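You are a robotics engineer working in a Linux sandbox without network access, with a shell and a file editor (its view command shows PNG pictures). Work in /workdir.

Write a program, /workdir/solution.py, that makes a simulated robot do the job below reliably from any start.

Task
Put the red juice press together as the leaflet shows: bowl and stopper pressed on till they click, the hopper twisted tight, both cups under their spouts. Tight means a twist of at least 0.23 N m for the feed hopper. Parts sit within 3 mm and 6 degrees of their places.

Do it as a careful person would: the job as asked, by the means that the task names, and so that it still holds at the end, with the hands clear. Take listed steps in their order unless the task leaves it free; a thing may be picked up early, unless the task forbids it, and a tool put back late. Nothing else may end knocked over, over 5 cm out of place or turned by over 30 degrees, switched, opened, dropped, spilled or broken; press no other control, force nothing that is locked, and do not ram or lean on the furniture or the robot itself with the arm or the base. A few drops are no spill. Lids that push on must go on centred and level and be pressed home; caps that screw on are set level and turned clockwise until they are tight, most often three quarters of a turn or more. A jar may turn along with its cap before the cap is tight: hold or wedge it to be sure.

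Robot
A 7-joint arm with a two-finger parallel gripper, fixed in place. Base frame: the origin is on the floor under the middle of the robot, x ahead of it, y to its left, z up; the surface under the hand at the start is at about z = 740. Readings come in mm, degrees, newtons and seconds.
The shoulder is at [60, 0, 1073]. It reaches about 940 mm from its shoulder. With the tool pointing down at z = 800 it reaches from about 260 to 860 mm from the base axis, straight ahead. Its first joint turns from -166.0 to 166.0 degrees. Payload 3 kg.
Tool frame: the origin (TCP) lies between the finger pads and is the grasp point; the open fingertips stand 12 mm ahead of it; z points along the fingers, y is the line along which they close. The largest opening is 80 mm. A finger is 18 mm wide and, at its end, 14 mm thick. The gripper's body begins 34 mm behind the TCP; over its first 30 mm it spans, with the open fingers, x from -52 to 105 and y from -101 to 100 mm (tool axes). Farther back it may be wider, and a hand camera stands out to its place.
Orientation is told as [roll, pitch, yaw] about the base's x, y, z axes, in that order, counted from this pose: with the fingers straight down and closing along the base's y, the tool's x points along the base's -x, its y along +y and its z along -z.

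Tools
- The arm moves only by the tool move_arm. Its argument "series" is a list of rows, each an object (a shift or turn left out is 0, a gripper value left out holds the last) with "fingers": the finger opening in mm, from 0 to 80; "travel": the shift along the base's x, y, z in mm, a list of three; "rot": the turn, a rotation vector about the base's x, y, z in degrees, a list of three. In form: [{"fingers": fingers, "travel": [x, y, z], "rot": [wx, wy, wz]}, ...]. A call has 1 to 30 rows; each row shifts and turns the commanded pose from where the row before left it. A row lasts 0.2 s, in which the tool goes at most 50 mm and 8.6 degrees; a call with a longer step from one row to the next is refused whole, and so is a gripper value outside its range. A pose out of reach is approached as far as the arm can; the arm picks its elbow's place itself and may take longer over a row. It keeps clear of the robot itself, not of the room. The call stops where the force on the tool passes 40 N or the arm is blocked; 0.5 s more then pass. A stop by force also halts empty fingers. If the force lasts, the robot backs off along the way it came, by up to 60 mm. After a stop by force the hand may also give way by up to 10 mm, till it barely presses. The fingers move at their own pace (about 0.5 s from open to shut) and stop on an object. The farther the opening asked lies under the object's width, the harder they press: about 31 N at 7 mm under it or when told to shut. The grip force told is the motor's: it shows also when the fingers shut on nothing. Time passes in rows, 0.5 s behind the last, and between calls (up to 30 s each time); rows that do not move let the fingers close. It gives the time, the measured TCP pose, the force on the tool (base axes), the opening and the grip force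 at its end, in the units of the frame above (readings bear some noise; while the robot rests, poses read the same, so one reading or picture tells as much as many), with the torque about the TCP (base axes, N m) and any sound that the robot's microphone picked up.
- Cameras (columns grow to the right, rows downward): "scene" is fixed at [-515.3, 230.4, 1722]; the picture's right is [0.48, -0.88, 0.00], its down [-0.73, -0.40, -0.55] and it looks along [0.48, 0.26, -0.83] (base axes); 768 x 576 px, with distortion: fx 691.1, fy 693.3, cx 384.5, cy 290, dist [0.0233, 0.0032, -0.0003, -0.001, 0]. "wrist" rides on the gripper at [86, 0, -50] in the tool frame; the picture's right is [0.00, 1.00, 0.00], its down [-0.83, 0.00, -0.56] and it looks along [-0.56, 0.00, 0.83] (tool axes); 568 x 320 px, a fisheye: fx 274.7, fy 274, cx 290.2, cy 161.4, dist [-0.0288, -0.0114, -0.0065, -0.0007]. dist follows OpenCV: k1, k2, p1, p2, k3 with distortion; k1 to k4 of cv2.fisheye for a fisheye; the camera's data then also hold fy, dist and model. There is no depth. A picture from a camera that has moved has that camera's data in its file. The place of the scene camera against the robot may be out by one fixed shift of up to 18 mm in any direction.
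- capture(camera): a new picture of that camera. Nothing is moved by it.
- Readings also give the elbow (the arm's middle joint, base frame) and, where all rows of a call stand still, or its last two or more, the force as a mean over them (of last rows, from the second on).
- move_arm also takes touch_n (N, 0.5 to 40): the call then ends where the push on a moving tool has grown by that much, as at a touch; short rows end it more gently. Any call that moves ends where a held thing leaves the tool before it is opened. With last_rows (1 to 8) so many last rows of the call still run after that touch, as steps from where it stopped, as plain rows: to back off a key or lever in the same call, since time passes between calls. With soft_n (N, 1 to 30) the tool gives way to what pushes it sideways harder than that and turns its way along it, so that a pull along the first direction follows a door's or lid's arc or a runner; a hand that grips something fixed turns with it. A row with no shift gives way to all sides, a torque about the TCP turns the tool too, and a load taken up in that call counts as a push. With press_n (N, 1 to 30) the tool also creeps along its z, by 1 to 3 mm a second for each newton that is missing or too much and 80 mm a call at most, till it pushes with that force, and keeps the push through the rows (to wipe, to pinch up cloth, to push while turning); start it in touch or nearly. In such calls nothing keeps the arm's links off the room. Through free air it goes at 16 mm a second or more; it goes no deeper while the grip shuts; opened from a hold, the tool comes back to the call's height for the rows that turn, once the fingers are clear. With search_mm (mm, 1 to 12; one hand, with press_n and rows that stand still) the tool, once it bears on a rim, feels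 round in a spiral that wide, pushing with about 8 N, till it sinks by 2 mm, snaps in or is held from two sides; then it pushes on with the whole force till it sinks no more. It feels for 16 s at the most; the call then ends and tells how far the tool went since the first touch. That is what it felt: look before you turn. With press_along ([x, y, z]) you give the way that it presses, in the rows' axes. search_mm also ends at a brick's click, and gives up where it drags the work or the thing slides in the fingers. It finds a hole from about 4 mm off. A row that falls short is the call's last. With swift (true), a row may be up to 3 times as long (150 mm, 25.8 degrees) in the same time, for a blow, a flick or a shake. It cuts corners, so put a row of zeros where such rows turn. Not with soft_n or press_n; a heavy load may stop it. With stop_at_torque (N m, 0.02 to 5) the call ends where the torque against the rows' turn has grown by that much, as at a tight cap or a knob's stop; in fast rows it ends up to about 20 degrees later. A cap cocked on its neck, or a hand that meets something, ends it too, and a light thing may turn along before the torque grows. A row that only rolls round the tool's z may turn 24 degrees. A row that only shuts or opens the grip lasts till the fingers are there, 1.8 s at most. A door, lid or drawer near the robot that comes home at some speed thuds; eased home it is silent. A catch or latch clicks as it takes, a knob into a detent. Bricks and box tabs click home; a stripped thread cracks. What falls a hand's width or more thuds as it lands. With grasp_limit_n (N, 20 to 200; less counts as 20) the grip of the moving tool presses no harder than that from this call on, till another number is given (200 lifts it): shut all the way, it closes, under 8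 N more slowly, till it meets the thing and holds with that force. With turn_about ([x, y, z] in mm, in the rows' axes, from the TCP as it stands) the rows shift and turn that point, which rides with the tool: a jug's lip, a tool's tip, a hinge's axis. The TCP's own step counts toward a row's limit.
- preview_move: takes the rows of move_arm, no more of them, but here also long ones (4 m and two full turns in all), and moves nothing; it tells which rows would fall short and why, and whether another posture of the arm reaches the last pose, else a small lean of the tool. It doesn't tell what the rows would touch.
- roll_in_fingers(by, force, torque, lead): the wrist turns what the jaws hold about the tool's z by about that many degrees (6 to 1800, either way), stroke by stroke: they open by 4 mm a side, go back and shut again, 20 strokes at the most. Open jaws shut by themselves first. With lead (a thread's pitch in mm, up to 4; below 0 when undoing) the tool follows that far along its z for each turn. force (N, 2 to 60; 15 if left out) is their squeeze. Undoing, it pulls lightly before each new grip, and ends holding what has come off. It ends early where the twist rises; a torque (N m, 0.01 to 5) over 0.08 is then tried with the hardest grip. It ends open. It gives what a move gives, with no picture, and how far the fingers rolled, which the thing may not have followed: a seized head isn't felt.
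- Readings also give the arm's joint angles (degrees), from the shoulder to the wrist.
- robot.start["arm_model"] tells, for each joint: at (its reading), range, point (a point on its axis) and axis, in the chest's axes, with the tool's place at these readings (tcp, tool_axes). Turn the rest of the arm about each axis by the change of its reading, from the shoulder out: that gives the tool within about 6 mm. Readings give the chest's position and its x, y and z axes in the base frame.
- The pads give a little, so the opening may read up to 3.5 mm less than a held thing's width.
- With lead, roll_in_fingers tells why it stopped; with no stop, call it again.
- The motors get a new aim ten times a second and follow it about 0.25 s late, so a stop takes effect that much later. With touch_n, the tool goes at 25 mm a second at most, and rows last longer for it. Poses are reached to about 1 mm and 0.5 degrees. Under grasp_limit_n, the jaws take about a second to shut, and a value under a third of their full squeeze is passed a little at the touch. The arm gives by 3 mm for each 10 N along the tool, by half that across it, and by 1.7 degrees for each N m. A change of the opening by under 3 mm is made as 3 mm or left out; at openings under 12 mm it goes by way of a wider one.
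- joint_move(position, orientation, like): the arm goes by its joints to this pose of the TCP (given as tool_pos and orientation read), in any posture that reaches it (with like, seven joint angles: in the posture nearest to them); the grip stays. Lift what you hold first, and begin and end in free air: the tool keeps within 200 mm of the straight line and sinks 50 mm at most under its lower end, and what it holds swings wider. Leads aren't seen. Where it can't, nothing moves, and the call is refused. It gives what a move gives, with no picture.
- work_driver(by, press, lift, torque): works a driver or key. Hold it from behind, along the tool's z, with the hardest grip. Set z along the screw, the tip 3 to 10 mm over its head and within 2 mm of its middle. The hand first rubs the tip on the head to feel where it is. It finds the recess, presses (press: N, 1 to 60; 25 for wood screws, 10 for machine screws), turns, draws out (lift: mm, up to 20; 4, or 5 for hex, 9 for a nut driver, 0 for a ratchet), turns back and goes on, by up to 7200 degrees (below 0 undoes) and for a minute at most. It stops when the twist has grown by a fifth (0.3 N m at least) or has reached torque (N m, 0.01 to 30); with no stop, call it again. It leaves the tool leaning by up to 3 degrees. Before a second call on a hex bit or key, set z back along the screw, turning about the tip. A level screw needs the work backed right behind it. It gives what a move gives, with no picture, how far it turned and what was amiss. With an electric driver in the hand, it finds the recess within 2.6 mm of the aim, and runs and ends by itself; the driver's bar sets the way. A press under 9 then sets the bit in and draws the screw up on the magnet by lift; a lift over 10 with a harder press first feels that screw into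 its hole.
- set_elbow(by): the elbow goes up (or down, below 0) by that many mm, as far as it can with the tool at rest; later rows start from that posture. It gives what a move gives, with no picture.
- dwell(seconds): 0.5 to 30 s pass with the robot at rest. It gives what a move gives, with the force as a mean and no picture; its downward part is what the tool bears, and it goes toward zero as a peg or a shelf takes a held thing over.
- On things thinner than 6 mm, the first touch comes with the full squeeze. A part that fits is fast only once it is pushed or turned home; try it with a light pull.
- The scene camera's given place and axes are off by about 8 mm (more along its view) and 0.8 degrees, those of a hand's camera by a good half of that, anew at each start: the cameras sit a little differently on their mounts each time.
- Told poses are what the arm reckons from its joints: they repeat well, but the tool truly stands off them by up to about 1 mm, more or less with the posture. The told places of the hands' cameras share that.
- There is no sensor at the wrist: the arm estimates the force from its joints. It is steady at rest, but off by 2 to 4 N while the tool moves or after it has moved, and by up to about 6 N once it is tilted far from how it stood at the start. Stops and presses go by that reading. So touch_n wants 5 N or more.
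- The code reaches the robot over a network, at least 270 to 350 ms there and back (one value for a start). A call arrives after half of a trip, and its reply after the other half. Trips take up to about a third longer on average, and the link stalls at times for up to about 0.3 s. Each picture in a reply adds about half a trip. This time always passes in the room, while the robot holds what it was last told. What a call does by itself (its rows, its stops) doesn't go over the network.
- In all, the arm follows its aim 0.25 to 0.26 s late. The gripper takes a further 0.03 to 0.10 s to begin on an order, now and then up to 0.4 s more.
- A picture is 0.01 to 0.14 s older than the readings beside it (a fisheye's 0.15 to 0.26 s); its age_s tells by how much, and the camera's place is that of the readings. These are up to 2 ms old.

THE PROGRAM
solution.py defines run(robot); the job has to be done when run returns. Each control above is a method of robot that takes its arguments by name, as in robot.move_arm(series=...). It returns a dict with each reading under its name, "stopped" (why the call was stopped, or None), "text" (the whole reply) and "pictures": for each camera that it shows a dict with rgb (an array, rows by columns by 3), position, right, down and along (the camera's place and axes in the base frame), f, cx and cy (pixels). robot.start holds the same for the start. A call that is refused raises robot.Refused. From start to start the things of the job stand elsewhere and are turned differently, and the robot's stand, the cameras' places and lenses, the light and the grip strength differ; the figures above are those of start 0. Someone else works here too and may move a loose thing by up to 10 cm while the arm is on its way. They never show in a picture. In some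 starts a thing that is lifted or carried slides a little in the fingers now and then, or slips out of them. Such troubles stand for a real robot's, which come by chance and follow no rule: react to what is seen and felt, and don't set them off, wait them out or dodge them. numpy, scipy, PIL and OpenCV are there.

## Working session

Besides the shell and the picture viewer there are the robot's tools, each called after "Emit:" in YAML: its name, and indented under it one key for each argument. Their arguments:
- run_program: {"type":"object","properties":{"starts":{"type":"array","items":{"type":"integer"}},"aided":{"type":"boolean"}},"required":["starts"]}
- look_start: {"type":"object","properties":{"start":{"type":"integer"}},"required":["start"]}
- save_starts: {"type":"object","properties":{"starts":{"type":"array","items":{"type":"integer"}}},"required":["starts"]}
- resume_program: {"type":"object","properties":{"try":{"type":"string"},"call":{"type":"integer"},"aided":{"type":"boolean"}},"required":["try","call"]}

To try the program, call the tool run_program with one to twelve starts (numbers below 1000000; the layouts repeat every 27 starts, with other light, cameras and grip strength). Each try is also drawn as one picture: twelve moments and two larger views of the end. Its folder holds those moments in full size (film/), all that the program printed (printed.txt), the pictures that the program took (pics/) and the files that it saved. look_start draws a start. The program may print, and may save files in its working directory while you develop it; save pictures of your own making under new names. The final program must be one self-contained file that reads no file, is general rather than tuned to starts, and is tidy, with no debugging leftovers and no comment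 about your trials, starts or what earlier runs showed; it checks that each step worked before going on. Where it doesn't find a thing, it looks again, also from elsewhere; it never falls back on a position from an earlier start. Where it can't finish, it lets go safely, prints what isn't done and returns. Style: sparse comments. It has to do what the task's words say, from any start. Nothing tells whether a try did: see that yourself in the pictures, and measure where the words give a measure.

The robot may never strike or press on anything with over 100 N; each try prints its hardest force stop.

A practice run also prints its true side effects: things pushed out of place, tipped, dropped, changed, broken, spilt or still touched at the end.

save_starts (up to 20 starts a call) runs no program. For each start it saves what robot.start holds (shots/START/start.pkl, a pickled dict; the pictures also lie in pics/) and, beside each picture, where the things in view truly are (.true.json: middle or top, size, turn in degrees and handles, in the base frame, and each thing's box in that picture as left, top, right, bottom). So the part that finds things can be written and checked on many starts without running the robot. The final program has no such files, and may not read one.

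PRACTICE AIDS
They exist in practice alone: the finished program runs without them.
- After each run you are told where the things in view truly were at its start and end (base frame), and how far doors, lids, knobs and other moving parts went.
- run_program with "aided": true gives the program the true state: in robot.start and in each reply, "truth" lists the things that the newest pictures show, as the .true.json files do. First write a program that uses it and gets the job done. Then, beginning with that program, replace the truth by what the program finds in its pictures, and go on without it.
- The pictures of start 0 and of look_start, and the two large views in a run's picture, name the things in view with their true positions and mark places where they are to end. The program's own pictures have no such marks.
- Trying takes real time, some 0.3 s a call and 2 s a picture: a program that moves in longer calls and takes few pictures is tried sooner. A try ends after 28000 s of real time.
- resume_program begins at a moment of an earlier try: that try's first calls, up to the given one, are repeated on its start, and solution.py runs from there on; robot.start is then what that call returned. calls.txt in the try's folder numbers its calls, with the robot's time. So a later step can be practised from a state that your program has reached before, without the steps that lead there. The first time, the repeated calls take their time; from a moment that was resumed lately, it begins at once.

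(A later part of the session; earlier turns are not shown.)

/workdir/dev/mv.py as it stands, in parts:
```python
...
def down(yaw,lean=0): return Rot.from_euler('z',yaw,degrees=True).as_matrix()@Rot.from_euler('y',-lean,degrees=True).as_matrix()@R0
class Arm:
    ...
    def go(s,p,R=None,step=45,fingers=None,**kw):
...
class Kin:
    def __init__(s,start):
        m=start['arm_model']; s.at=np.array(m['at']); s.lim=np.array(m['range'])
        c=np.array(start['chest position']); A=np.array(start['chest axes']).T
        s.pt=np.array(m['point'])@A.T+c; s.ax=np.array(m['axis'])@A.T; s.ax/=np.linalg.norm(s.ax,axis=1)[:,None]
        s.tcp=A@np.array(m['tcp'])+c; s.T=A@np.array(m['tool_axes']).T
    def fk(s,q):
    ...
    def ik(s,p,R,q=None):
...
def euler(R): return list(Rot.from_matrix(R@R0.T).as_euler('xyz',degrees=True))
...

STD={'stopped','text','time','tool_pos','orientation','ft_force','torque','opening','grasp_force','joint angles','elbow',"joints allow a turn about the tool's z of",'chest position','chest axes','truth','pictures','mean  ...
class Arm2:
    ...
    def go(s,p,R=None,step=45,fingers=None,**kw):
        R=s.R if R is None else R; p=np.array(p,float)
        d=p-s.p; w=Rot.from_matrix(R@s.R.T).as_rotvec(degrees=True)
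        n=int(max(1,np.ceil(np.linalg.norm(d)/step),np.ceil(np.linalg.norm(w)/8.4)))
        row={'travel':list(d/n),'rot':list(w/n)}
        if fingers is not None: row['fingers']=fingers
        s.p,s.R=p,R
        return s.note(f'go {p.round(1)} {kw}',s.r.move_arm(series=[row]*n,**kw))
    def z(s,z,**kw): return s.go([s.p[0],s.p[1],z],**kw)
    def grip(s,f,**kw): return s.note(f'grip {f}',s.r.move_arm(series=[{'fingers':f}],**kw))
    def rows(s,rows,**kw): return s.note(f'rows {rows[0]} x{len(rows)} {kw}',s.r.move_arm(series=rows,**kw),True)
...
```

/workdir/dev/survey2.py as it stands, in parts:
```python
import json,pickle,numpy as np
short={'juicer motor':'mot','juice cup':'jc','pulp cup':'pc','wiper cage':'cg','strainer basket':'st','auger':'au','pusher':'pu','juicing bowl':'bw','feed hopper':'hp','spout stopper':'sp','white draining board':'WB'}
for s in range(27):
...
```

View /workdir/dev/a.png

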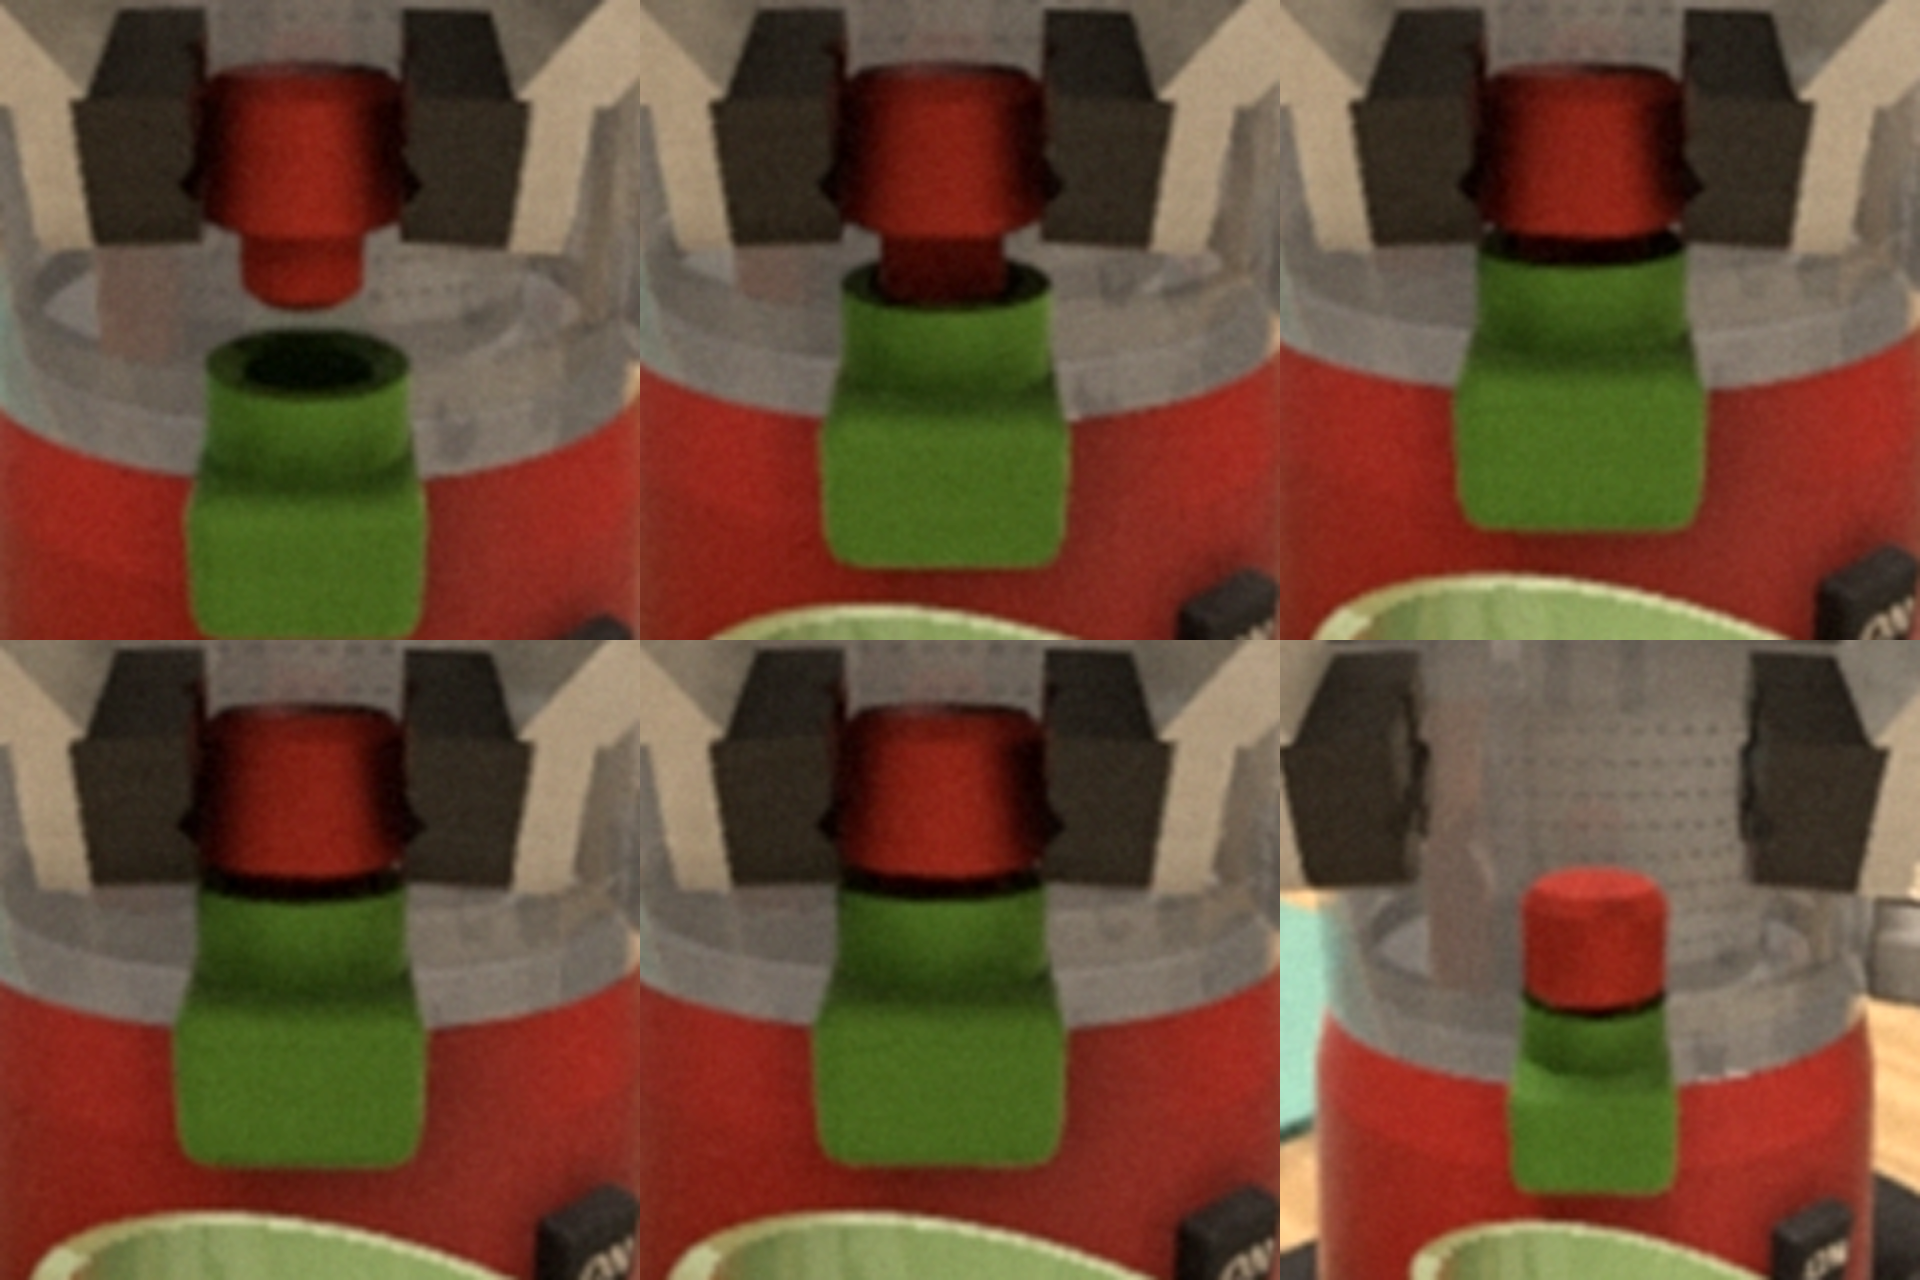

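```bash
cd /workdir; cat > solution.py <<'E'
import sys,time,os
sys.path.insert(0,'/workdir/dev')
from mv import *
np.set_printoptions(suppress=True,precision=2)
def run(robot):
    a=Arm2(robot); n='spout stopper'
    def cap():
        r=a.cap('wrist',n); print('   ',r['text'][:200].replace('\n',' / '))
    for f in (6,10,14,20,30):
        a.rows([{'travel':[0,0,0]}]*12,press_n=f,press_along=[0,0,-1])
    cap()
    for i in range(9):
        a.rows([{'travel':[0,0,1.5]}]+[{'travel':[0,0,0]}]*3)
    cap()
    a.rows([{'travel':[0,0,-1]}]*12+[{'travel':[0,0,0]}]*3); cap()
    for i in range(4):
        a.rows([{'travel':[0,0,-1.5]}]+[{'travel':[0,0,0]}]*3)
    cap()
E
```

```text
(no output)
```

Emit:
resume_program:
  try: "runs/011_start26"
  call: 141
  aided: true

```text
start 26: the program ran to its end; ended at 285 s after 23 calls; force stops 1, the hardest at 44 N; side effects: jc bowl is still touched; jc stopper is still touched; picture: runs/012_start26/film.png
truly, at the start (base frame, mm): juicer motor middle [382.0, 461.0, 804.0], turned 37.0 degrees; juice cup middle [105.0, 568.0, 784.0], turned -151.0 degrees; pulp cup middle [434.0, 219.0, 784.0], turned 62.0 degrees; wiper cage middle [14.0, 709.0, 782.0], turned 6.0 degrees; strainer basket middle [635.0, 202.0, 785.0], turned -138.0 degrees; auger middle [524.0, 281.0, 784.0], turned 37.0 degrees; pusher middle [610.0, 386.0, 788.0], turned 128.0 degrees; juicing bowl middle [300.0, 709.0, 789.0], turned 34.0 degrees; feed hopper middle [742.0, 320.0, 785.0], turned 90.0 degrees; spout stopper middle [93.0, 795.0, 759.0], turned 105.0 degrees
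truly, at the end (base frame, mm): juicer motor middle [382.0, 461.0, 804.0], turned 37.0 degrees; juice cup middle [359.0, 374.0, 794.0], turned 31.0 degrees; pulp cup middle [469.0, 458.0, 788.0], turned 19.0 degrees; pusher middle [365.0, 483.0, 968.0], turned 151.0 degrees; juicing bowl middle [373.0, 474.0, 879.0], turned 37.0 degrees; feed hopper middle [365.0, 483.0, 949.0], turned 115.0 degrees; spout stopper middle [362.0, 404.0, 870.0], turned 104.0 degrees; white draining board middle [580.0, 264.0, 744.0], turned -45.0 degrees; teal draining board middle [150.0, 674.0, 744.0], turned -47.0 degrees
 [0, 0, 1.5]} x4 {} -> [362.7, 401.1, 877.7] [-0.1, -22.1, 87.0] F [-4.2, -6.9, 28.1] [-0.1, 0.24, 0.1] 17.9 35.8 |  {}
8 rows {'travel': [0, 0, 1.5]} x4 {} -> [362.7, 401.1, 877.7] [0.0, -22.1, 86.9] F [-3.8, -6.8, 24.7] [-0.09, 0.21, 0.09] 17.9 35.3 |  {}
9 rows {'travel': [0, 0, 1.5]} x4 {} -> [362.7, 401.1, 877.7] [0.0, -22.0, 86.9] F [-2.9, -6.1, 19.8] [-0.07, 0.19, 0.1] 17.9 35.7 |  {}
10 rows {'travel': [0, 0, 1.5]} x4 {} -> [362.7, 401.1, 877.7] [0.0, -22.0, 86.9] F [-2.5, -5.8, 17.4] [-0.07, 0.18, 0.1] 17.9 35.8 |  {}
11 rows {'travel': [0, 0, 1.5]} x4 {} -> [362.6, 401.1, 877.8] [0.0, -21.9, 86.9] F [-1.6, -5.3, 12.7] [-0.07, 0.13, 0.08] 17.9 35.9 |  {}
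12 rows {'travel': [0, 0, 1.5]} x4 {} -> [362.6, 401.1, 877.8] [-0.1, -21.9, 87.0] F [-1.1, -5.0, 10.2] [-0.06, 0.11, 0.08] 17.9 35.7 |  {}
13 rows {'travel': [0, 0, 1.5]} x4 {} -> [362.6, 401.1, 877.9] [-0.1, -21.8, 87.0] F [-0.2, -4.4, 5.5] [-0.06, 0.05, 0.07] 17.9 35.8 |  {}
14 rows {'travel': [0, 0, 1.5]} x4 {} -> [362.5, 401.1, 878.0] [-0.1, -21.8, 87.0] F [0.3, -4.0, 3.3] [-0.06, 0.03, 0.08] 17.9 36.0 |  {}
15 rows {'travel': [0, 0, 1.5]} x4 {} -> [362.6, 401.2, 878.3] [-0.1, -21.7, 86.9] F [0.9, -3.5, 0.5] [-0.05, 0.02, 0.08] 17.7 36.0 |  {}
      {'name': 'spout stopper', 'centre': [362.0, 403.0, 870.0], 'size': [19.0, 19.0, 22.0], 'yaw': 104.0, 'tilt': 1, 'foot_top_z': [858.0, 881.0]}
    taken
17 rows {'travel': [0, 0, -1]} x15 {} -> [362.7, 401.2, 877.8] [-0.1, -22.1, 86.9] F [-4.2, -7.0, 26.8] [-0.09, 0.24, 0.11] 17.9 35.9 |  {}
      {'name': 'spout stopper', 'centre': [362.0, 403.0, 869.0], 'size': [19.0, 19.0, 22.0], 'yaw': 104.0, 'tilt': 0, 'foot_top_z': [858.0, 880.0]}
    taken
19 rows {'travel': [0, 0, -1.5]} x4 {} -> [362.7, 401.2, 877.7] [-0.1, -22.2, 86.9] F [-5.1, -7.7, 31.7] [-0.1, 0.28, 0.11] 17.9 36.2 |  {}
20 rows {'travel': [0, 0, -1.5]} x4 {} -> [362.7, 401.3, 878.0] [-0.1, -22.2, 87.0] F [-5.5, -7.8, 34.3] [-0.11, 0.31, 0.1] 17.9 36.1 |  {}
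21 rows {'travel': [0, 0, -1.5]} x4 {} -> [362.7, 401.3, 878.0] [-0.1, -22.3, 87.0] F [-5.9, -8.1, 36.6] [-0.11, 0.32, 0.09] 17.9 36.4 |  {}
22 rows {'travel': [0, 0, -1.5]} x4 {} -> [362.8, 400.9, 878.4] [-0.1, -22.3, 87.0] F [-3.5, -6.6, 7.3] [0.0, 0.11, 0.06] 17.7 35.8 | stopped in row 2: the force on the tool passed its limit at  {'stops so far': '1, the hardest at 44 N'}
      {'name': 'spout stopper', 'centre': [362.0, 404.0, 870.0], 'size': [19.0, 19.0, 22.0], 'yaw': 104.0, 'tilt': 0, 'foot_top_z': [859.0, 881.0]}
    taken
```

```bash
cd /workdir; head -9 runs/012_start26/printed.txt | cut -c1-250; grep -n -i "click\|snap\|heard" -r runs/011_start26/printed.txt | cut -c1-200;  ls runs/012_start26
```

```text
1 rows {'travel': [0, 0, 0]} x12 {'press_n': 6, 'press_along': [0, 0, -1]} -> [362.6, 401.2, 878.2] [-0.1, -21.9, 87.3] F [-1.3, -4.8, 6.2] [0.17, 0.03, -0.03] 17.7 35.7 |  {}
2 rows {'travel': [0, 0, 0]} x12 {'press_n': 10, 'press_along': [0, 0, -1]} -> [362.6, 401.1, 878.1] [0.0, -21.9, 87.3] F [-1.8, -5.2, 9.1] [0.17, 0.07, -0.03] 17.7 35.9 |  {}
3 rows {'travel': [0, 0, 0]} x12 {'press_n': 14, 'press_along': [0, 0, -1]} -> [362.7, 401.1, 878.0] [0.0, -22.0, 87.3] F [-2.9, -6.0, 13.8] [0.18, 0.09, -0.05] 17.7 35.7 |  {}
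4 rows {'travel': [0, 0, 0]} x12 {'press_n': 20, 'press_along': [0, 0, -1]} -> [362.7, 401.1, 877.8] [-0.1, -22.1, 87.3] F [-4.2, -6.8, 21.1] [0.16, 0.15, -0.03] 17.9 36.5 |  {}
5 rows {'travel': [0, 0, 0]} x12 {'press_n': 30, 'press_along': [0, 0, -1]} -> [362.7, 401.1, 877.7] [-0.1, -22.2, 87.4] F [-6.1, -8.1, 30.8] [0.14, 0.23, -0.02] 17.9 36.6 |  {}
      {'name': 'spout stopper', 'centre': [362.0, 403.0, 869.0], 'size': [19.0, 19.0, 22.0], 'yaw': 105.0, 'tilt': 0, 'foot_top_z': [858.0, 880.0]}
    taken
7 rows {'travel': [0, 0, 1.5]} x4 {} -> [362.7, 401.1, 877.7] [-0.1, -22.1, 87.0] F [-4.2, -6.9, 28.1] [-0.1, 0.24, 0.1] 17.9 35.8 |  {}
8 rows {'travel': [0, 0, 1.5]} x4 {} -> [362.7, 401.1, 877.7] [0.0, -22.1, 86.9] F [-3.8, -6.8, 24.7] [-0.09, 0.21, 0.09] 17.9 35.3 |  {}
40:40 rows {'travel': [0, 0, 0]} x5 {'press_n': 25} -> [366.1, 482.0, 915.5] [-0.1, -0.4, 74.8] F [-6.1, -9.5, 25.4] [0.06, 0.29, 0.01] 75.8 0.1 |  {'heard': 'snap'}
calls.txt
film
film.png
pics
printed.txt
solution.py
```

```bash
cd /workdir; cat > solution.py <<'E'
import sys,time,os
sys.path.insert(0,'/workdir/dev')
from mv import *
np.set_printoptions(suppress=True,precision=2)
def run(robot):
    a=Arm2(robot); n='spout stopper'
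    def cap(): r=a.cap('wrist',n)
    p0=a.p.copy(); R=a.R.copy()
    a.go(p0+[0.3,-0.5,-2.5],step=1); cap()
    a.grip(24); cap(); a.go(a.p+[0,0,5]); a.grip(0); cap()
    for i in range(5):
        a.rows([{'travel':[0,0,-2]}]+[{'travel':[0,0,0]}]*3)
    cap()
    for i in range(4):
        a.rows([{'travel':[0,0,-1.5]}]+[{'travel':[0,0,0]}]*3)
    cap()
    for i in range(12):
        a.rows([{'travel':[0,0,2]}]+[{'travel':[0,0,0]}]*3)
    cap()
E
```

```text
(no output)
```

Emit:
resume_program:
  try: "runs/011_start26"
  call: 141
  aided: true

```text
start 26: the program ran to its end; ended at 284 s after 31 calls; force stops 0; side effects: jc stopper is still touched; picture: runs/013_start26/film.png
truly, at the start (base frame, mm): juicer motor middle [382.0, 461.0, 804.0], turned 37.0 degrees; juice cup middle [105.0, 568.0, 784.0], turned -151.0 degrees; pulp cup middle [434.0, 219.0, 784.0], turned 62.0 degrees; wiper cage middle [14.0, 709.0, 782.0], turned 6.0 degrees; strainer basket middle [635.0, 202.0, 785.0], turned -138.0 degrees; auger middle [524.0, 281.0, 784.0], turned 37.0 degrees; pusher middle [610.0, 386.0, 788.0], turned 128.0 degrees; juicing bowl middle [300.0, 709.0, 789.0], turned 34.0 degrees; feed hopper middle [742.0, 320.0, 785.0], turned 90.0 degrees; spout stopper middle [93.0, 795.0, 759.0], turned 105.0 degrees
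truly, at the end (base frame, mm): juicer motor middle [382.0, 461.0, 804.0], turned 37.0 degrees; juice cup middle [359.0, 374.0, 794.0], turned 31.0 degrees; pulp cup middle [469.0, 458.0, 788.0], turned 19.0 degrees; pusher middle [366.0, 487.0, 970.0], turned 150.0 degrees; juicing bowl middle [373.0, 474.0, 883.0], turned 37.0 degrees; feed hopper middle [366.0, 487.0, 951.0], turned 114.0 degrees; spout stopper middle [362.0, 403.0, 874.0], turned 100.0 degrees; white draining board middle [580.0, 264.0, 744.0], turned -45.0 degrees; teal draining board middle [150.0, 674.0, 744.0], turned -47.0 degrees
 {'travel': [0, 0, -1.5]} x4 {} -> [362.6, 401.5, 883.4] [-0.3, -22.3, 87.5] F [-3.8, -2.4, 21.7] [0.04, 0.19, -0.2] 17.7 35.9 |  {}
15 rows {'travel': [0, 0, -1.5]} x4 {} -> [362.6, 401.5, 883.4] [-0.4, -22.4, 87.5] F [-5.0, -3.1, 25.9] [0.01, 0.18, -0.19] 17.7 35.9 |  {}
16 rows {'travel': [0, 0, -1.5]} x4 {} -> [362.6, 401.4, 883.3] [-0.4, -22.4, 87.5] F [-5.7, -3.7, 29.5] [-0.03, 0.2, -0.19] 17.7 35.9 |  {}
17 rows {'travel': [0, 0, -1.5]} x4 {} -> [362.6, 401.4, 883.2] [-0.5, -22.5, 87.5] F [-6.4, -4.1, 34.0] [-0.02, 0.17, -0.18] 17.7 36.4 |  {}
      {'name': 'spout stopper', 'centre': [362.0, 403.0, 868.0], 'size': [19.0, 19.0, 22.0], 'yaw': 102.0, 'tilt': 0, 'foot_top_z': [857.0, 879.0]}
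19 rows {'travel': [0, 0, 2]} x4 {} -> [362.8, 401.5, 881.3] [-0.2, -22.3, 87.4] F [-5.1, -3.4, 23.7] [0.07, 0.1, -0.08] 17.9 35.7 |  {}
20 rows {'travel': [0, 0, 2]} x4 {} -> [362.9, 401.6, 881.2] [-0.2, -22.2, 87.4] F [-4.5, -3.3, 19.6] [0.03, 0.07, -0.07] 17.7 36.0 |  {}
21 rows {'travel': [0, 0, 2]} x4 {} -> [362.9, 401.6, 881.2] [-0.2, -22.1, 87.4] F [-3.3, -2.6, 15.0] [0.02, 0.07, -0.06] 17.7 36.5 |  {}
22 rows {'travel': [0, 0, 2]} x4 {} -> [362.8, 401.6, 881.2] [-0.1, -22.1, 87.4] F [-2.3, -1.9, 10.1] [0.06, 0.06, -0.05] 17.7 35.6 |  {}
23 rows {'travel': [0, 0, 2]} x4 {} -> [362.9, 401.6, 881.2] [0.1, -22.0, 87.3] F [-0.9, -1.4, 5.3] [0.05, 0.13, -0.06] 17.7 35.6 |  {}
24 rows {'travel': [0, 0, 2]} x4 {} -> [362.8, 401.6, 881.3] [0.2, -21.9, 87.2] F [0.9, -0.4, 0.9] [0.1, 0.18, -0.08] 17.7 35.8 |  {}
25 rows {'travel': [0, 0, 2]} x4 {} -> [362.8, 401.6, 881.3] [0.2, -21.9, 87.3] F [1.3, -0.8, -1.8] [0.06, 0.16, -0.08] 17.7 36.0 |  {}
26 rows {'travel': [0, 0, 2]} x4 {} -> [362.8, 401.6, 881.3] [0.1, -21.8, 87.3] F [0.6, -2.3, -6.4] [0.04, 0.08, -0.07] 17.7 35.5 |  {}
27 rows {'travel': [0, 0, 2]} x4 {} -> [362.9, 402.1, 884.9] [0.0, -21.8, 87.3] F [2.0, 0.7, -1.9] [0.19, 0.19, -0.16] 17.7 35.9 |  {'heard': 'pop'}
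28 rows {'travel': [0, 0, 2]} x4 {} -> [362.7, 402.2, 885.7] [0.1, -21.6, 87.2] F [2.4, 3.0, -5.0] [0.08, 0.14, -0.17] 17.7 35.6 |  {}
29 rows {'travel': [0, 0, 2]} x4 {} -> [362.5, 402.4, 886.5] [0.1, -21.6, 87.2] F [2.5, 4.3, -6.8] [0.02, 0.15, -0.19] 17.7 36.2 |  {}
30 rows {'travel': [0, 0, 2]} x4 {} -> [362.2, 402.4, 887.5] [0.1, -21.6, 87.3] F [2.9, 4.8, -15.1] [0.04, 0.16, -0.2] 17.7 36.0 |  {}
      {'name': 'spout stopper', 'centre': [362.0, 403.0, 874.0], 'size': [19.0, 19.0, 22.0], 'yaw': 100.0, 'tilt': 3, 'foot_top_z': [862.0, 885.0]}
```

```bash
cd /workdir; sed -e "s/'name': //; s/'size': \[[^]]*\], //; s/'centre': //; s/'foot_top_z'/z/; s/'travel'//" runs/013_start26/printed.txt | cut -c1-190
```

```text
1 go [362.7 401.  879.6] {} -> [362.7, 401.2, 881.7] [0.0, -22.0, 87.4] F [-2.0, -1.2, 2.4] [0.18, -0.1, -0.07] 17.7 35.9 |  {}
      {'spout stopper', [362.0, 403.0, 873.0], 'yaw': 105.0, 'tilt': 0, z: [862.0, 884.0]}
3 grip 24 -> [362.2, 401.3, 880.1] [0.0, -21.8, 87.3] F [-1.6, 0.6, -2.2] [0.1, -0.09, -0.08] 23.8 0.0 |  {}
      {'spout stopper', [362.0, 402.0, 869.0], 'yaw': 104.0, 'tilt': 0, z: [858.0, 880.0]}
5 go [362.7 401.  884.6] {} -> [362.6, 401.2, 885.0] [0.0, -21.8, 87.3] F [0.9, 1.7, -2.9] [-0.03, 0.14, -0.2] 23.8 0.0 |  {}
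6 grip 0 -> [362.6, 401.2, 884.9] [0.0, -21.8, 87.3] F [0.9, 1.8, -2.8] [-0.02, 0.13, -0.21] 17.5 36.4 |  {}
      {'spout stopper', [362.0, 402.0, 869.0], 'yaw': 104.0, 'tilt': 0, z: [858.0, 880.0]}
8 rows {: [0, 0, -2]} x4 {} -> [362.7, 401.4, 884.7] [-0.1, -21.9, 87.3] F [0.3, 1.3, 2.0] [-0.03, 0.15, -0.21] 17.5 36.3 |  {}
9 rows {: [0, 0, -2]} x4 {} -> [363.0, 401.5, 884.7] [-0.1, -22.0, 87.3] F [-0.4, 0.9, 6.7] [-0.03, 0.16, -0.21] 17.5 35.8 |  {}
10 rows {: [0, 0, -2]} x4 {} -> [363.3, 401.7, 884.7] [-0.1, -22.1, 87.3] F [-1.4, 0.3, 11.5] [-0.03, 0.18, -0.21] 17.5 35.6 |  {}
11 rows {: [0, 0, -2]} x4 {} -> [363.2, 401.8, 884.6] [-0.2, -22.1, 87.3] F [-1.0, -0.9, 16.0] [-0.05, 0.18, -0.2] 17.5 36.3 |  {}
12 rows {: [0, 0, -2]} x4 {} -> [362.6, 401.6, 883.5] [-0.2, -22.2, 87.5] F [-3.0, -2.0, 19.4] [0.03, 0.22, -0.2] 17.7 35.7 |  {'heard': 'snap'}
      {'spout stopper', [362.0, 403.0, 868.0], 'yaw': 103.0, 'tilt': 0, z: [857.0, 879.0]}
14 rows {: [0, 0, -1.5]} x4 {} -> [362.6, 401.5, 883.4] [-0.3, -22.3, 87.5] F [-3.8, -2.4, 21.7] [0.04, 0.19, -0.2] 17.7 35.9 |  {}
15 rows {: [0, 0, -1.5]} x4 {} -> [362.6, 401.5, 883.4] [-0.4, -22.4, 87.5] F [-5.0, -3.1, 25.9] [0.01, 0.18, -0.19] 17.7 35.9 |  {}
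16 rows {: [0, 0, -1.5]} x4 {} -> [362.6, 401.4, 883.3] [-0.4, -22.4, 87.5] F [-5.7, -3.7, 29.5] [-0.03, 0.2, -0.19] 17.7 35.9 |  {}
17 rows {: [0, 0, -1.5]} x4 {} -> [362.6, 401.4, 883.2] [-0.5, -22.5, 87.5] F [-6.4, -4.1, 34.0] [-0.02, 0.17, -0.18] 17.7 36.4 |  {}
      {'spout stopper', [362.0, 403.0, 868.0], 'yaw': 102.0, 'tilt': 0, z: [857.0, 879.0]}
19 rows {: [0, 0, 2]} x4 {} -> [362.8, 401.5, 881.3] [-0.2, -22.3, 87.4] F [-5.1, -3.4, 23.7] [0.07, 0.1, -0.08] 17.9 35.7 |  {}
20 rows {: [0, 0, 2]} x4 {} -> [362.9, 401.6, 881.2] [-0.2, -22.2, 87.4] F [-4.5, -3.3, 19.6] [0.03, 0.07, -0.07] 17.7 36.0 |  {}
21 rows {: [0, 0, 2]} x4 {} -> [362.9, 401.6, 881.2] [-0.2, -22.1, 87.4] F [-3.3, -2.6, 15.0] [0.02, 0.07, -0.06] 17.7 36.5 |  {}
22 rows {: [0, 0, 2]} x4 {} -> [362.8, 401.6, 881.2] [-0.1, -22.1, 87.4] F [-2.3, -1.9, 10.1] [0.06, 0.06, -0.05] 17.7 35.6 |  {}
23 rows {: [0, 0, 2]} x4 {} -> [362.9, 401.6, 881.2] [0.1, -22.0, 87.3] F [-0.9, -1.4, 5.3] [0.05, 0.13, -0.06] 17.7 35.6 |  {}
24 rows {: [0, 0, 2]} x4 {} -> [362.8, 401.6, 881.3] [0.2, -21.9, 87.2] F [0.9, -0.4, 0.9] [0.1, 0.18, -0.08] 17.7 35.8 |  {}
25 rows {: [0, 0, 2]} x4 {} -> [362.8, 401.6, 881.3] [0.2, -21.9, 87.3] F [1.3, -0.8, -1.8] [0.06, 0.16, -0.08] 17.7 36.0 |  {}
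26 rows {: [0, 0, 2]} x4 {} -> [362.8, 401.6, 881.3] [0.1, -21.8, 87.3] F [0.6, -2.3, -6.4] [0.04, 0.08, -0.07] 17.7 35.5 |  {}
27 rows {: [0, 0, 2]} x4 {} -> [362.9, 402.1, 884.9] [0.0, -21.8, 87.3] F [2.0, 0.7, -1.9] [0.19, 0.19, -0.16] 17.7 35.9 |  {'heard': 'pop'}
28 rows {: [0, 0, 2]} x4 {} -> [362.7, 402.2, 885.7] [0.1, -21.6, 87.2] F [2.4, 3.0, -5.0] [0.08, 0.14, -0.17] 17.7 35.6 |  {}
29 rows {: [0, 0, 2]} x4 {} -> [362.5, 402.4, 886.5] [0.1, -21.6, 87.2] F [2.5, 4.3, -6.8] [0.02, 0.15, -0.19] 17.7 36.2 |  {}
30 rows {: [0, 0, 2]} x4 {} -> [362.2, 402.4, 887.5] [0.1, -21.6, 87.3] F [2.9, 4.8, -15.1] [0.04, 0.16, -0.2] 17.7 36.0 |  {}
      {'spout stopper', [362.0, 403.0, 874.0], 'yaw': 100.0, 'tilt': 3, z: [862.0, 885.0]}
```

```bash
cd /workdir; cat > solution.py <<'E'
import sys,time,os
sys.path.insert(0,'/workdir/dev')
from mv import *
np.set_printoptions(suppress=True,precision=2)
def rz(a): return Rot.from_euler('z',a,degrees=True).as_matrix()
def run(robot):
    a=Arm2(robot); kin=Kin(robot.start)
    T={t['name']:t for t in robot.start['truth']}
    def C(n): return np.array(T[n]['centre'])
    def az(p): return np.degrees(np.arctan2(p[1],p[0]-60))
    def pv(way):
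        rows=[]; p,R=a.p,a.R
        for q,M in way:
            rows.append({'travel':list(np.array(q,float)-p),'rot':list(Rot.from_matrix(M@R.T).as_rotvec(degrees=True))}); p,R=np.array(q,float),M
        t=time.time(); r=robot.preview_move(series=rows); print('PV',np.round(p),round(time.time()-t,2),{k:v for k,v in r.items() if k!='text' and k not in STD}, r['text'] if len(r)<4 else '')
    my=T['juicer motor']['yaw']; ax=(C('juicer motor')+rz(my)@[0,27,0])[:2]
    a.go([*ax,1000],down(az(ax)))
    print(a.last['joint angles'])
    for n in ('juice cup','wiper cage','juicing bowl'):
        p=C(n)
        for dy in (0,90,-90):
            R=down(az(p)+dy); pv([([*p[:2],1000],R),([*p[:2],813],R)])
    pv([([900,500,900],down(30))])
    p=C('juice cup')
    for j3 in (None,0,40,80):
        try:
            q,_=kin.ik(np.array([*p[:2],950.]),down(az(p))); q[2]=j3 or 0; q[0]-=q[2]
            kw={} if j3 is None else {'like':list(q)}
            r=robot.joint_move(position=[*p[:2],950],orientation=euler(down(az(p))),**kw); a.p=np.array([*p[:2],950.]); a.R=down(az(p)); print(j3,r['joint angles'],r['time'],r['tool_pos'])
            pv([([*p[:2],813],a.R)])
        except robot.Refused as e: print(j3,'refused',e)
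    a.go([*ax,1000],down(az(ax)),fingers=40); print(a.last['joint angles']); a.z(855); a.grip(0)
    u=np.array([*(np.array([60,0])-ax),0]); u/=np.linalg.norm(u)
    for i in range(6): a.rows([{'travel':list(u*2)}]+[{'travel':[0,0,0]}]*2)
    a.cap('wrist','motor')
E
```

```text
(no output)
```

Emit:
run_program:
  starts: [7]
  aided: true

```text
start 7: the program ran to its end; ended at 30 s after 26 calls; force stops 0; side effects: jc motor is still touched; picture: runs/014_start7/film.png
truly, at the start (base frame, mm): juicer motor middle [35.0, 555.0, 804.0], turned -7.0 degrees; juice cup middle [-264.0, 353.0, 784.0], turned -86.0 degrees; pulp cup middle [371.0, 363.0, 784.0], turned -33.0 degrees; wiper cage middle [-380.0, 421.0, 782.0], turned 57.0 degrees; strainer basket middle [506.0, 457.0, 782.0], turned -2.0 degrees; auger middle [380.0, 446.0, 784.0], turned -94.0 degrees; pusher middle [253.0, 572.0, 788.0], turned -80.0 degrees; juicing bowl middle [-344.0, 628.0, 789.0], turned 19.0 degrees; feed hopper middle [473.0, 630.0, 785.0], turned 119.0 degrees; spout stopper middle [-178.0, 457.0, 759.0], turned -66.0 degrees; white draining board middle [345.0, 527.0, 744.0], turned -1.0 degrees
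truly, at the end (base frame, mm): juicer motor middle [37.0, 546.0, 804.0], turned -6.0 degrees; juice cup middle [-264.0, 353.0, 784.0], turned -86.0 degrees; pulp cup middle [371.0, 363.0, 784.0], turned -33.0 degrees; wiper cage middle [-380.0, 421.0, 782.0], turned 57.0 degrees; strainer basket middle [506.0, 457.0, 782.0], turned -2.0 degrees; auger middle [380.0, 446.0, 784.0], turned -94.0 degrees; pusher middle [253.0, 572.0, 788.0], turned -80.0 degrees; juicing bowl middle [-344.0, 628.0, 789.0], turned 19.0 degrees; feed hopper middle [473.0, 630.0, 785.0], turned 119.0 degrees; spout stopper middle [-178.0, 457.0, 759.0], turned -66.0 degrees; white draining board middle [345.0, 527.0, 744.0], turned -1.0 degrees; teal draining board middle [-275.0, 515.0, 744.0], turned 1.0 degrees; juicer leaflet middle [-219.0, 836.0, 873.0], turned 0.0 degrees
ach': ''} 
PV [-380.  421.  813.] 0.13 {'every row is in reach': ''} 
PV [-344.  628.  813.] 0.12 {'every row is in reach': ''} 
PV [-344.  628.  813.] 0.12 {'every row is in reach': ''} 
PV [-344.  628.  813.] 0.12 {'every row is in reach': ''} 
PV [900. 500. 900.] 0.33 {'would fall short': 'row 1 (row 1: the arm is stretched; short by 229.0 mm and 16.0 degrees; no clear posture reaches the last pose from here)'} 
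None [44.1, 58.2, 94.7, 134.6, -63.4, 71.4, 43.0] 11.4 [-263.3, 352.9, 950.3]
PV [-264.  353.  813.] 0.36 {'every row is in reach': ''} 
0 refused it found no way there; nothing moved
40 refused it found no way there; nothing moved
80 refused it found no way there; nothing moved
2 go [  38.3  581.8 1000. ] {} -> [38.1, 581.1, 1000.4] [-0.2, 0.1, 92.3] F [0.0, -0.7, -1.7] [0.03, 0.01, 0.02] 40.2 0.0 |  {}
[20.4, 58.9, 90.8, 111.8, -60.6, 79.8, 37.4]
3 go [ 38.3 581.8 855. ] {} -> [38.4, 582.1, 855.8] [-0.2, 0.1, 92.3] F [-0.4, 0.8, -1.0] [-0.08, 0.03, 0.02] 40.2 0.0 |  {}
4 grip 0 -> [38.0, 582.1, 855.8] [-0.1, 0.1, 92.3] F [-1.7, 0.6, -1.1] [-0.06, 0.04, 0.03] 10.5 35.7 |  {}
5 rows {'travel': [np.float64(0.07457709310102344), np.float64(-1.9986090806319783), np.float64(0.0)]} x3 {} -> [38.0, 582.1, 855.8] [0.0, 0.1, 92.2] F [-3.7, 7.6, -1.1] [-0.14, -0.01, 0.01] 10.5 36.1 |  {}
6 rows {'travel': [np.float64(0.07457709310102344), np.float64(-1.9986090806319783), np.float64(0.0)]} x3 {} -> [38.5, 581.0, 855.7] [0.0, 0.0, 92.0] F [-3.7, 11.5, -0.6] [-0.08, 0.07, -0.19] 10.5 35.7 |  {}
7 rows {'travel': [np.float64(0.07457709310102344), np.float64(-1.9986090806319783), np.float64(0.0)]} x3 {} -> [39.1, 579.3, 855.8] [0.0, 0.0, 91.9] F [-5.0, 11.7, -1.7] [0.06, 0.05, -0.17] 10.5 35.8 |  {}
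8 rows {'travel': [np.float64(0.07457709310102344), np.float64(-1.9986090806319783), np.float64(0.0)]} x3 {} -> [39.1, 577.1, 855.7] [0.0, -0.1, 91.9] F [-3.5, 10.9, -1.6] [-0.06, 0.03, -0.21] 10.5 35.7 |  {}
9 rows {'travel': [np.float64(0.07457709310102344), np.float64(-1.9986090806319783), np.float64(0.0)]} x3 {} -> [39.6, 575.5, 855.7] [0.0, -0.1, 91.9] F [-1.5, 11.6, -1.7] [0.05, 0.17, -0.26] 10.5 36.4 |  {}
10 rows {'travel': [np.float64(0.07457709310102344), np.float64(-1.9986090806319783), np.float64(0.0)]} x3 {} -> [39.8, 572.7, 855.8] [0.0, 0.0, 91.9] F [-1.3, 11.3, -1.2] [-0.03, 0.13, -0.19] 10.5 36.1 |  {}
      {'name': 'juicer motor', 'centre': [37.0, 546.0, 804.0], 'size': [224.0, 200.0, 129.0], 'yaw': -6.0, 'tilt': 0, 'foot_top_z': [740.0, 869.0]}
```

```bash
cd /workdir; cat runs/014_start7/printed.txt | head -24 | cut -c1-620
```

```text
1 go [  38.3  581.8 1000. ] {} -> [39.4, 581.5, 999.9] [-0.1, -0.3, 92.0] F [0.2, 0.1, -2.1] [0.09, 0.03, -0.08] 80.0 0.0 |  {}
[66.6, 11.1, 26.5, 116.7, -6.3, 53.2, 4.4]
PV [-264.  353.  813.] 0.21 {'every row is in reach': ''} 
PV [-264.  353.  813.] 0.24 {'every row is in reach': ''} 
PV [-264.  353.  813.] 0.25 {'would fall short': "row 1, 2 (row 1: the arm would meet the robot's body; short by 9.0 mm and 1.0 degrees; another posture of the arm reaches the last pose)"} 
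PV [-380.  421.  813.] 0.12 {'every row is in reach': ''} 
PV [-380.  421.  813.] 0.39 {'every row is in reach': ''} 
PV [-380.  421.  813.] 0.13 {'every row is in reach': ''} 
PV [-344.  628.  813.] 0.12 {'every row is in reach': ''} 
PV [-344.  628.  813.] 0.12 {'every row is in reach': ''} 
PV [-344.  628.  813.] 0.12 {'every row is in reach': ''} 
PV [900. 500. 900.] 0.33 {'would fall short': 'row 1 (row 1: the arm is stretched; short by 229.0 mm and 16.0 degrees; no clear posture reaches the last pose from here)'} 
None [44.1, 58.2, 94.7, 134.6, -63.4, 71.4, 43.0] 11.4 [-263.3, 352.9, 950.3]
PV [-264.  353.  813.] 0.36 {'every row is in reach': ''} 
0 refused it found no way there; nothing moved
40 refused it found no way there; nothing moved
80 refused it found no way there; nothing moved
2 go [  38.3  581.8 1000. ] {} -> [38.1, 581.1, 1000.4] [-0.2, 0.1, 92.3] F [0.0, -0.7, -1.7] [0.03, 0.01, 0.02] 40.2 0.0 |  {}
[20.4, 58.9, 90.8, 111.8, -60.6, 79.8, 37.4]
3 go [ 38.3 581.8 855. ] {} -> [38.4, 582.1, 855.8] [-0.2, 0.1, 92.3] F [-0.4, 0.8, -1.0] [-0.08, 0.03, 0.02] 40.2 0.0 |  {}
4 grip 0 -> [38.0, 582.1, 855.8] [-0.1, 0.1, 92.3] F [-1.7, 0.6, -1.1] [-0.06, 0.04, 0.03] 10.5 35.7 |  {}
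5 rows {'travel': [np.float64(0.07457709310102344), np.float64(-1.9986090806319783), np.float64(0.0)]} x3 {} -> [38.0, 582.1, 855.8] [0.0, 0.1, 92.2] F [-3.7, 7.6, -1.1] [-0.14, -0.01, 0.01] 10.5 36.1 |  {}
6 rows {'travel': [np.float64(0.07457709310102344), np.float64(-1.9986090806319783), np.float64(0.0)]} x3 {} -> [38.5, 581.0, 855.7] [0.0, 0.0, 92.0] F [-3.7, 11.5, -0.6] [-0.08, 0.07, -0.19] 10.5 35.7 |  {}
7 rows {'travel': [np.float64(0.07457709310102344), np.float64(-1.9986090806319783), np.float64(0.0)]} x3 {} -> [39.1, 579.3, 855.8] [0.0, 0.0, 91.9] F [-5.0, 11.7, -1.7] [0.06, 0.05, -0.17] 10.5 35.8 |  {}
```

```bash
mkdir -p /workdir/src; cd /workdir; cat > src/a_geometry.py <<'E'
"""Assembles the slow juice press in the leaflet's order. Units: mm, degrees, newtons."""
import cv2
import numpy as np
from scipy.spatial.transform import Rotation

TABLE, BOARD = 740.0, 748.0
UP = np.array([0.0, 0.0, 1.0])
FINGERS_DOWN = np.diag([-1.0, 1.0, -1.0])


class Trouble(Exception):
    """A step did not work and has to be begun anew."""


# ---------------------------------------------------------------- geometry

def unit(v):
    return v / (np.linalg.norm(v, axis=-1, keepdims=True) + 1e-12)


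def wrap(angle, middle=0.0):
    return (angle - middle + 180) % 360 - 180 + middle


def turn(vector):
    return Rotation.from_rotvec(np.array(vector, float), degrees=True).as_matrix()


def turn_of(matrix):
    return Rotation.from_matrix(matrix).as_rotvec(degrees=True)


def rz(angle):
    return turn([0, 0, angle])


def polar(radius, angle, z=0.0):
    return np.array([radius * np.cos(np.radians(angle)), radius * np.sin(np.radians(angle)), z])


def heading(v):
    return np.degrees(np.arctan2(v[..., 1], v[..., 0]))


def between(a, b):
    return np.degrees(np.arccos(np.clip((unit(a) * unit(b)).sum(-1), -1, 1)))


def swing(a, b):
    """The shortest turn that takes direction a to direction b."""
    return unit(np.cross(a, b)) * np.asarray(between(a, b))[..., None]


def pose(place=(0, 0, 0), axes=np.eye(3)):
    T = np.eye(4)
    T[:3, :3], T[:3, 3] = axes, place
    return T


def shifted(T, by):
    return pose(T[:3, 3] + by, T[:3, :3])


def carry(T, points):
    return points @ T[:3, :3].T + T[:3, 3]


def tool_axes(yaw, lean=0.0):
    """Fingers down, tipped by lean towards the heading yaw; the camera trails behind."""
    return rz(yaw) @ turn([0, -lean, 0]) @ FINGERS_DOWN


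def yaw_and_swing(axes):
    tip = swing(-UP, axes[..., 2])
    return heading(-np.einsum('...ji,...j->...i', turn(tip), axes[..., 0])), tip


inverse = np.linalg.inv
E
cat > src/d_arm.py <<'E'


# ---------------------------------------------------------------- the arm

class Kinematics:
    def __init__(self, start):
        model, chest = start['arm_model'], np.array(start['chest axes']).T
        self.zero, self.range = np.array(model['at']), np.array(model['range'])
        self.points = np.array(model['point']) @ chest.T + start['chest position']
        self.axes = unit(np.array(model['axis']) @ chest.T)
        self.tcp = chest @ model['tcp'] + start['chest position']
        self.tool = chest @ np.array(model['tool_axes']).T
        self.shoulder = self.points[0]

    def forward(self, joints):
        R, t, points, axes = np.tile(np.eye(3), (len(joints), 1, 1)), np.zeros((len(joints), 3)), [], []
        for point, axis, angle in zip(self.points, self.axes, (joints - self.zero).T):
            points.append(R @ point + t)
            axes.append(R @ axis)
            R = R @ turn(angle[:, None] * axis)
            t = points[-1] - R @ point
        return R @ self.tcp + t, R @ self.tool, np.stack(points, 1), np.stack(axes, 1)

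    def solve(self, poses):
        """Elbow-up postures for the poses, and how many degrees each has to spare (below 0: out of reach)."""
        place, axes = poses[:, :3, 3], poses[:, :3, :3]
        joints = np.tile([0.0, 25, 0, 105, 0, 50, 0], (len(poses), 1))
        joints[:, 0] = heading(place - self.shoulder)
        joints[:, 6] = wrap(joints[:, 0] - yaw_and_swing(axes)[0], -45)
        for step in range(24):
            tcp, tool, points, hinges = self.forward(joints)
            error = np.c_[(place - tcp) / 300, np.radians(turn_of(axes @ tool.transpose(0, 2, 1)))]
            J = np.concatenate([np.cross(hinges, tcp[:, None] - points) / 300, hinges], 2).transpose(0, 2, 1)
            pull = -np.radians(joints) * [0, 0, 0.5, 0, 0.15, 0, 0] * (step < 18)
            wanted = error[..., None] - J @ pull[..., None]
            move = pull + (J.transpose(0, 2, 1) @ np.linalg.solve(J @ J.transpose(0, 2, 1) + 2e-4 * np.eye(6), wanted))[..., 0]
            joints = joints + np.degrees(move * np.minimum(1, 0.4 / (np.abs(move).max(1, keepdims=True) + 1e-9)))
            joints[:, 3] = np.maximum(joints[:, 3], 30)
        low, high = self.range.T.copy()
        low[3:6], high[4] = (38, -100, 6), 100
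        spare = np.minimum(joints - low, high - joints).min(1) - 4
        return joints, np.where(np.linalg.norm(error, axis=1) < 0.005, spare, -90)


class Arm:
    def __init__(self, robot):
        self.robot, self.kinematics = robot, Kinematics(robot.start)
        self.reply, self.sounds, self.held_width = robot.start, [], None
        self.aim = self.tool

    @property
    def tool(self):
        axes = Rotation.from_euler('xyz', self.reply['orientation'], degrees=True).as_matrix()
        return pose(self.reply['tool_pos'], axes @ FINGERS_DOWN)

    @property
    def force(self):
        return np.array(self.reply['ft_force'])

    def bearing(self, place):
        return heading(place - self.kinematics.shoulder)

    def distance(self, place):
        return np.linalg.norm((place - self.kinematics.shoulder)[..., :2], axis=-1)

    def note(self, reply):
        self.reply = reply
        self.sounds.append(str(reply.get('heard') or ''))
        if reply['stopped'] or any(key.startswith('out of reach') for key in reply):
            self.aim = self.tool
        if self.held_width is not None and abs(reply['opening'] - self.held_width) > 3.5:
            self.held_width = None
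            raise Trouble('it slipped out of the fingers')
        return reply['stopped']

    def rows_to(self, poses, speed):
        rows, last = [], self.aim
        for T in poses:
            shift, spin = T[:3, 3] - last[:3, 3], turn_of(T[:3, :3] @ last[:3, :3].T)
            count = int(max(np.linalg.norm(shift) / speed, np.linalg.norm(spin) / 8.5)) + 1
            rows += [{'travel': (shift / count).tolist(), 'rot': (spin / count).tolist()}] * count
            last = T
        return rows

    def move(self, *poses, speed=40, **options):
        """Goes straight from pose to pose; tells why it stopped, if it did."""
        rows = self.rows_to(poses, speed)
        if 'fingers' in options:
            rows[0] = dict(rows[0], fingers=float(options.pop('fingers')))
        self.aim = poses[-1]
        for first in range(0, len(rows), 30):
            if self.note(self.robot.move_arm(series=rows[first:first + 30], **options)):
                break
        return self.reply['stopped']

    def fingers(self, opening):
        self.note(self.robot.move_arm(series=[{'fingers': float(opening)}]))

    def can_follow(self, poses):
        rows = self.rows_to(poses, 400)
        try:
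            return 'would fall short' not in self.robot.preview_move(series=self.merged(rows))
        except self.robot.Refused:
            return False

    @staticmethod
    def merged(rows):
        """Joins equal rows into long ones."""
        groups = []
        for row in rows:
            if groups and groups[-1][0] is row:
                groups[-1][1] += 1
            else:
                groups.append([row, 1])
        return [{key: [v * count for v in row[key]] for key in row} for row, count in groups]

    def arc(self, start, goal):
        """Poses on a curve round the shoulder, turning the way that the last joint allows."""
        ends, shoulder = [], self.kinematics.shoulder
        joint7 = self.reply['joint angles'][6]
        for T, middle in ((start, -joint7), (goal, 45)):
            yaw, tip = yaw_and_swing(T[:3, :3])
            bearing = self.bearing(T[:3, 3])
            ends.append(np.r_[self.distance(T[:3, 3]), bearing, T[2, 3], wrap(yaw - bearing, middle), tip])
        count = int(max(abs(ends[1][1] - ends[0][1]) / 15, abs(ends[1][3] - ends[0][3]) / 40)) + 1
        return [pose(polar(*v[:3]) + shoulder * [1, 1, 0], turn(v[4:]) @ tool_axes(v[1] + v[3]))
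                for v in np.linspace(*ends, count + 1)[1:]]

    def change_posture(self, T, like=None):
        angles = Rotation.from_matrix(T[:3, :3] @ FINGERS_DOWN).as_euler('xyz', degrees=True)
        options = {} if like is None else {'like': like.tolist()}
        try:
            reply = self.robot.joint_move(position=T[:3, 3].tolist(), orientation=angles.tolist(), **options)
        except self.robot.Refused:
            return False
        self.aim = T
        return not self.note(reply)

    def is_at(self, T, within=4.0):
        return (np.linalg.norm(self.tool[:3, 3] - T[:3, 3]) < within
                and np.linalg.norm(turn_of(self.tool[:3, :3] @ T[:3, :3].T)) < within)
E
cat > dev/collect1.py <<'E'

import pickle
def onz(c,uv,z):
    K=np.array([[c['f'],0,c['cx']],[0,c['fy'],c['cy']],[0,0,1.]])
    n=cv2.undistortPoints(np.array(uv,float).reshape(-1,1,2),K,np.array(c['dist'])).reshape(-1,2)
    v=np.c_[n,np.ones(len(n))]@np.array([c['right'],c['down'],c['along']]); o=np.array(c['position']); return (o+v*((z-o[2])/v[:,2])[:,None])[0]
def run(robot):
    np.set_printoptions(suppress=True,precision=1)
    a=Arm(robot); log=[]
    def cap(cam,tag):
        r=robot.capture(camera=cam); log.append((tag,r['pictures'][cam],r['truth'],a.tool,a.reply['opening']))
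    c=robot.start['pictures']['scene']; im=cv2.GaussianBlur(c['rgb'].astype(np.float32),(0,0),1.5)+8
    red=((im[...,0]/im[...,1]>2.3)&(im[...,0]>45)).astype(np.uint8)
    n,_,st,ce=cv2.connectedComponentsWithStats(red); k=1+st[1:,4].argmax(); m=onz(c,ce[k],795)
    print('motor',m,st[k,4],[t['centre'] for t in robot.start['truth'] if 'motor' in t['name']])
    log.append(('scene0',c,robot.start['truth'],a.tool,80))
    def view(t,dist,rho,lean):
        R=tool_axes(a.bearing(t)+rho,lean); return pose(t-dist*R@[-.56,0,.83]-R@[86,0,-50],R)
    def go(T,tag):
        q,sp=a.kinematics.solve(T[None]); way=a.arc(a.aim,T); ok=sp[0]>0 and a.can_follow(way)
        if ok: a.move(*way)
        print(tag,T[:3,3],q[0].round(),sp.round(),ok,a.is_at(T),a.reply['joint angles'] if ok else '')
        if ok: cap('wrist',tag)
    az=a.bearing(m); r=a.distance(m); tang=polar(1,az+90); rad=polar(1,az)
    for s in (-1,1):
        t=m+s*300*tang-40*rad; t[2]=780
        for rho,lean in ((0,-8),(-60*s,-10),(60*s,-6)):
            go(view(t,380,rho,lean),f'side{s}')
    for rho,lean,d in ((-90,0,250),(-30,-18,240),(30,12,270),(90,-5,230),(150,-15,250),(190,-5,260)):
        go(view(m,d,rho,lean),'motor')
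    cap('scene','scene1')
    pickle.dump((log,{k:v for k,v in robot.start.items() if k!='pictures'}),open('log.pkl','wb'))
E
cat src/a_geometry.py src/d_arm.py dev/collect1.py > solution.py
```

```text
(no output)
```

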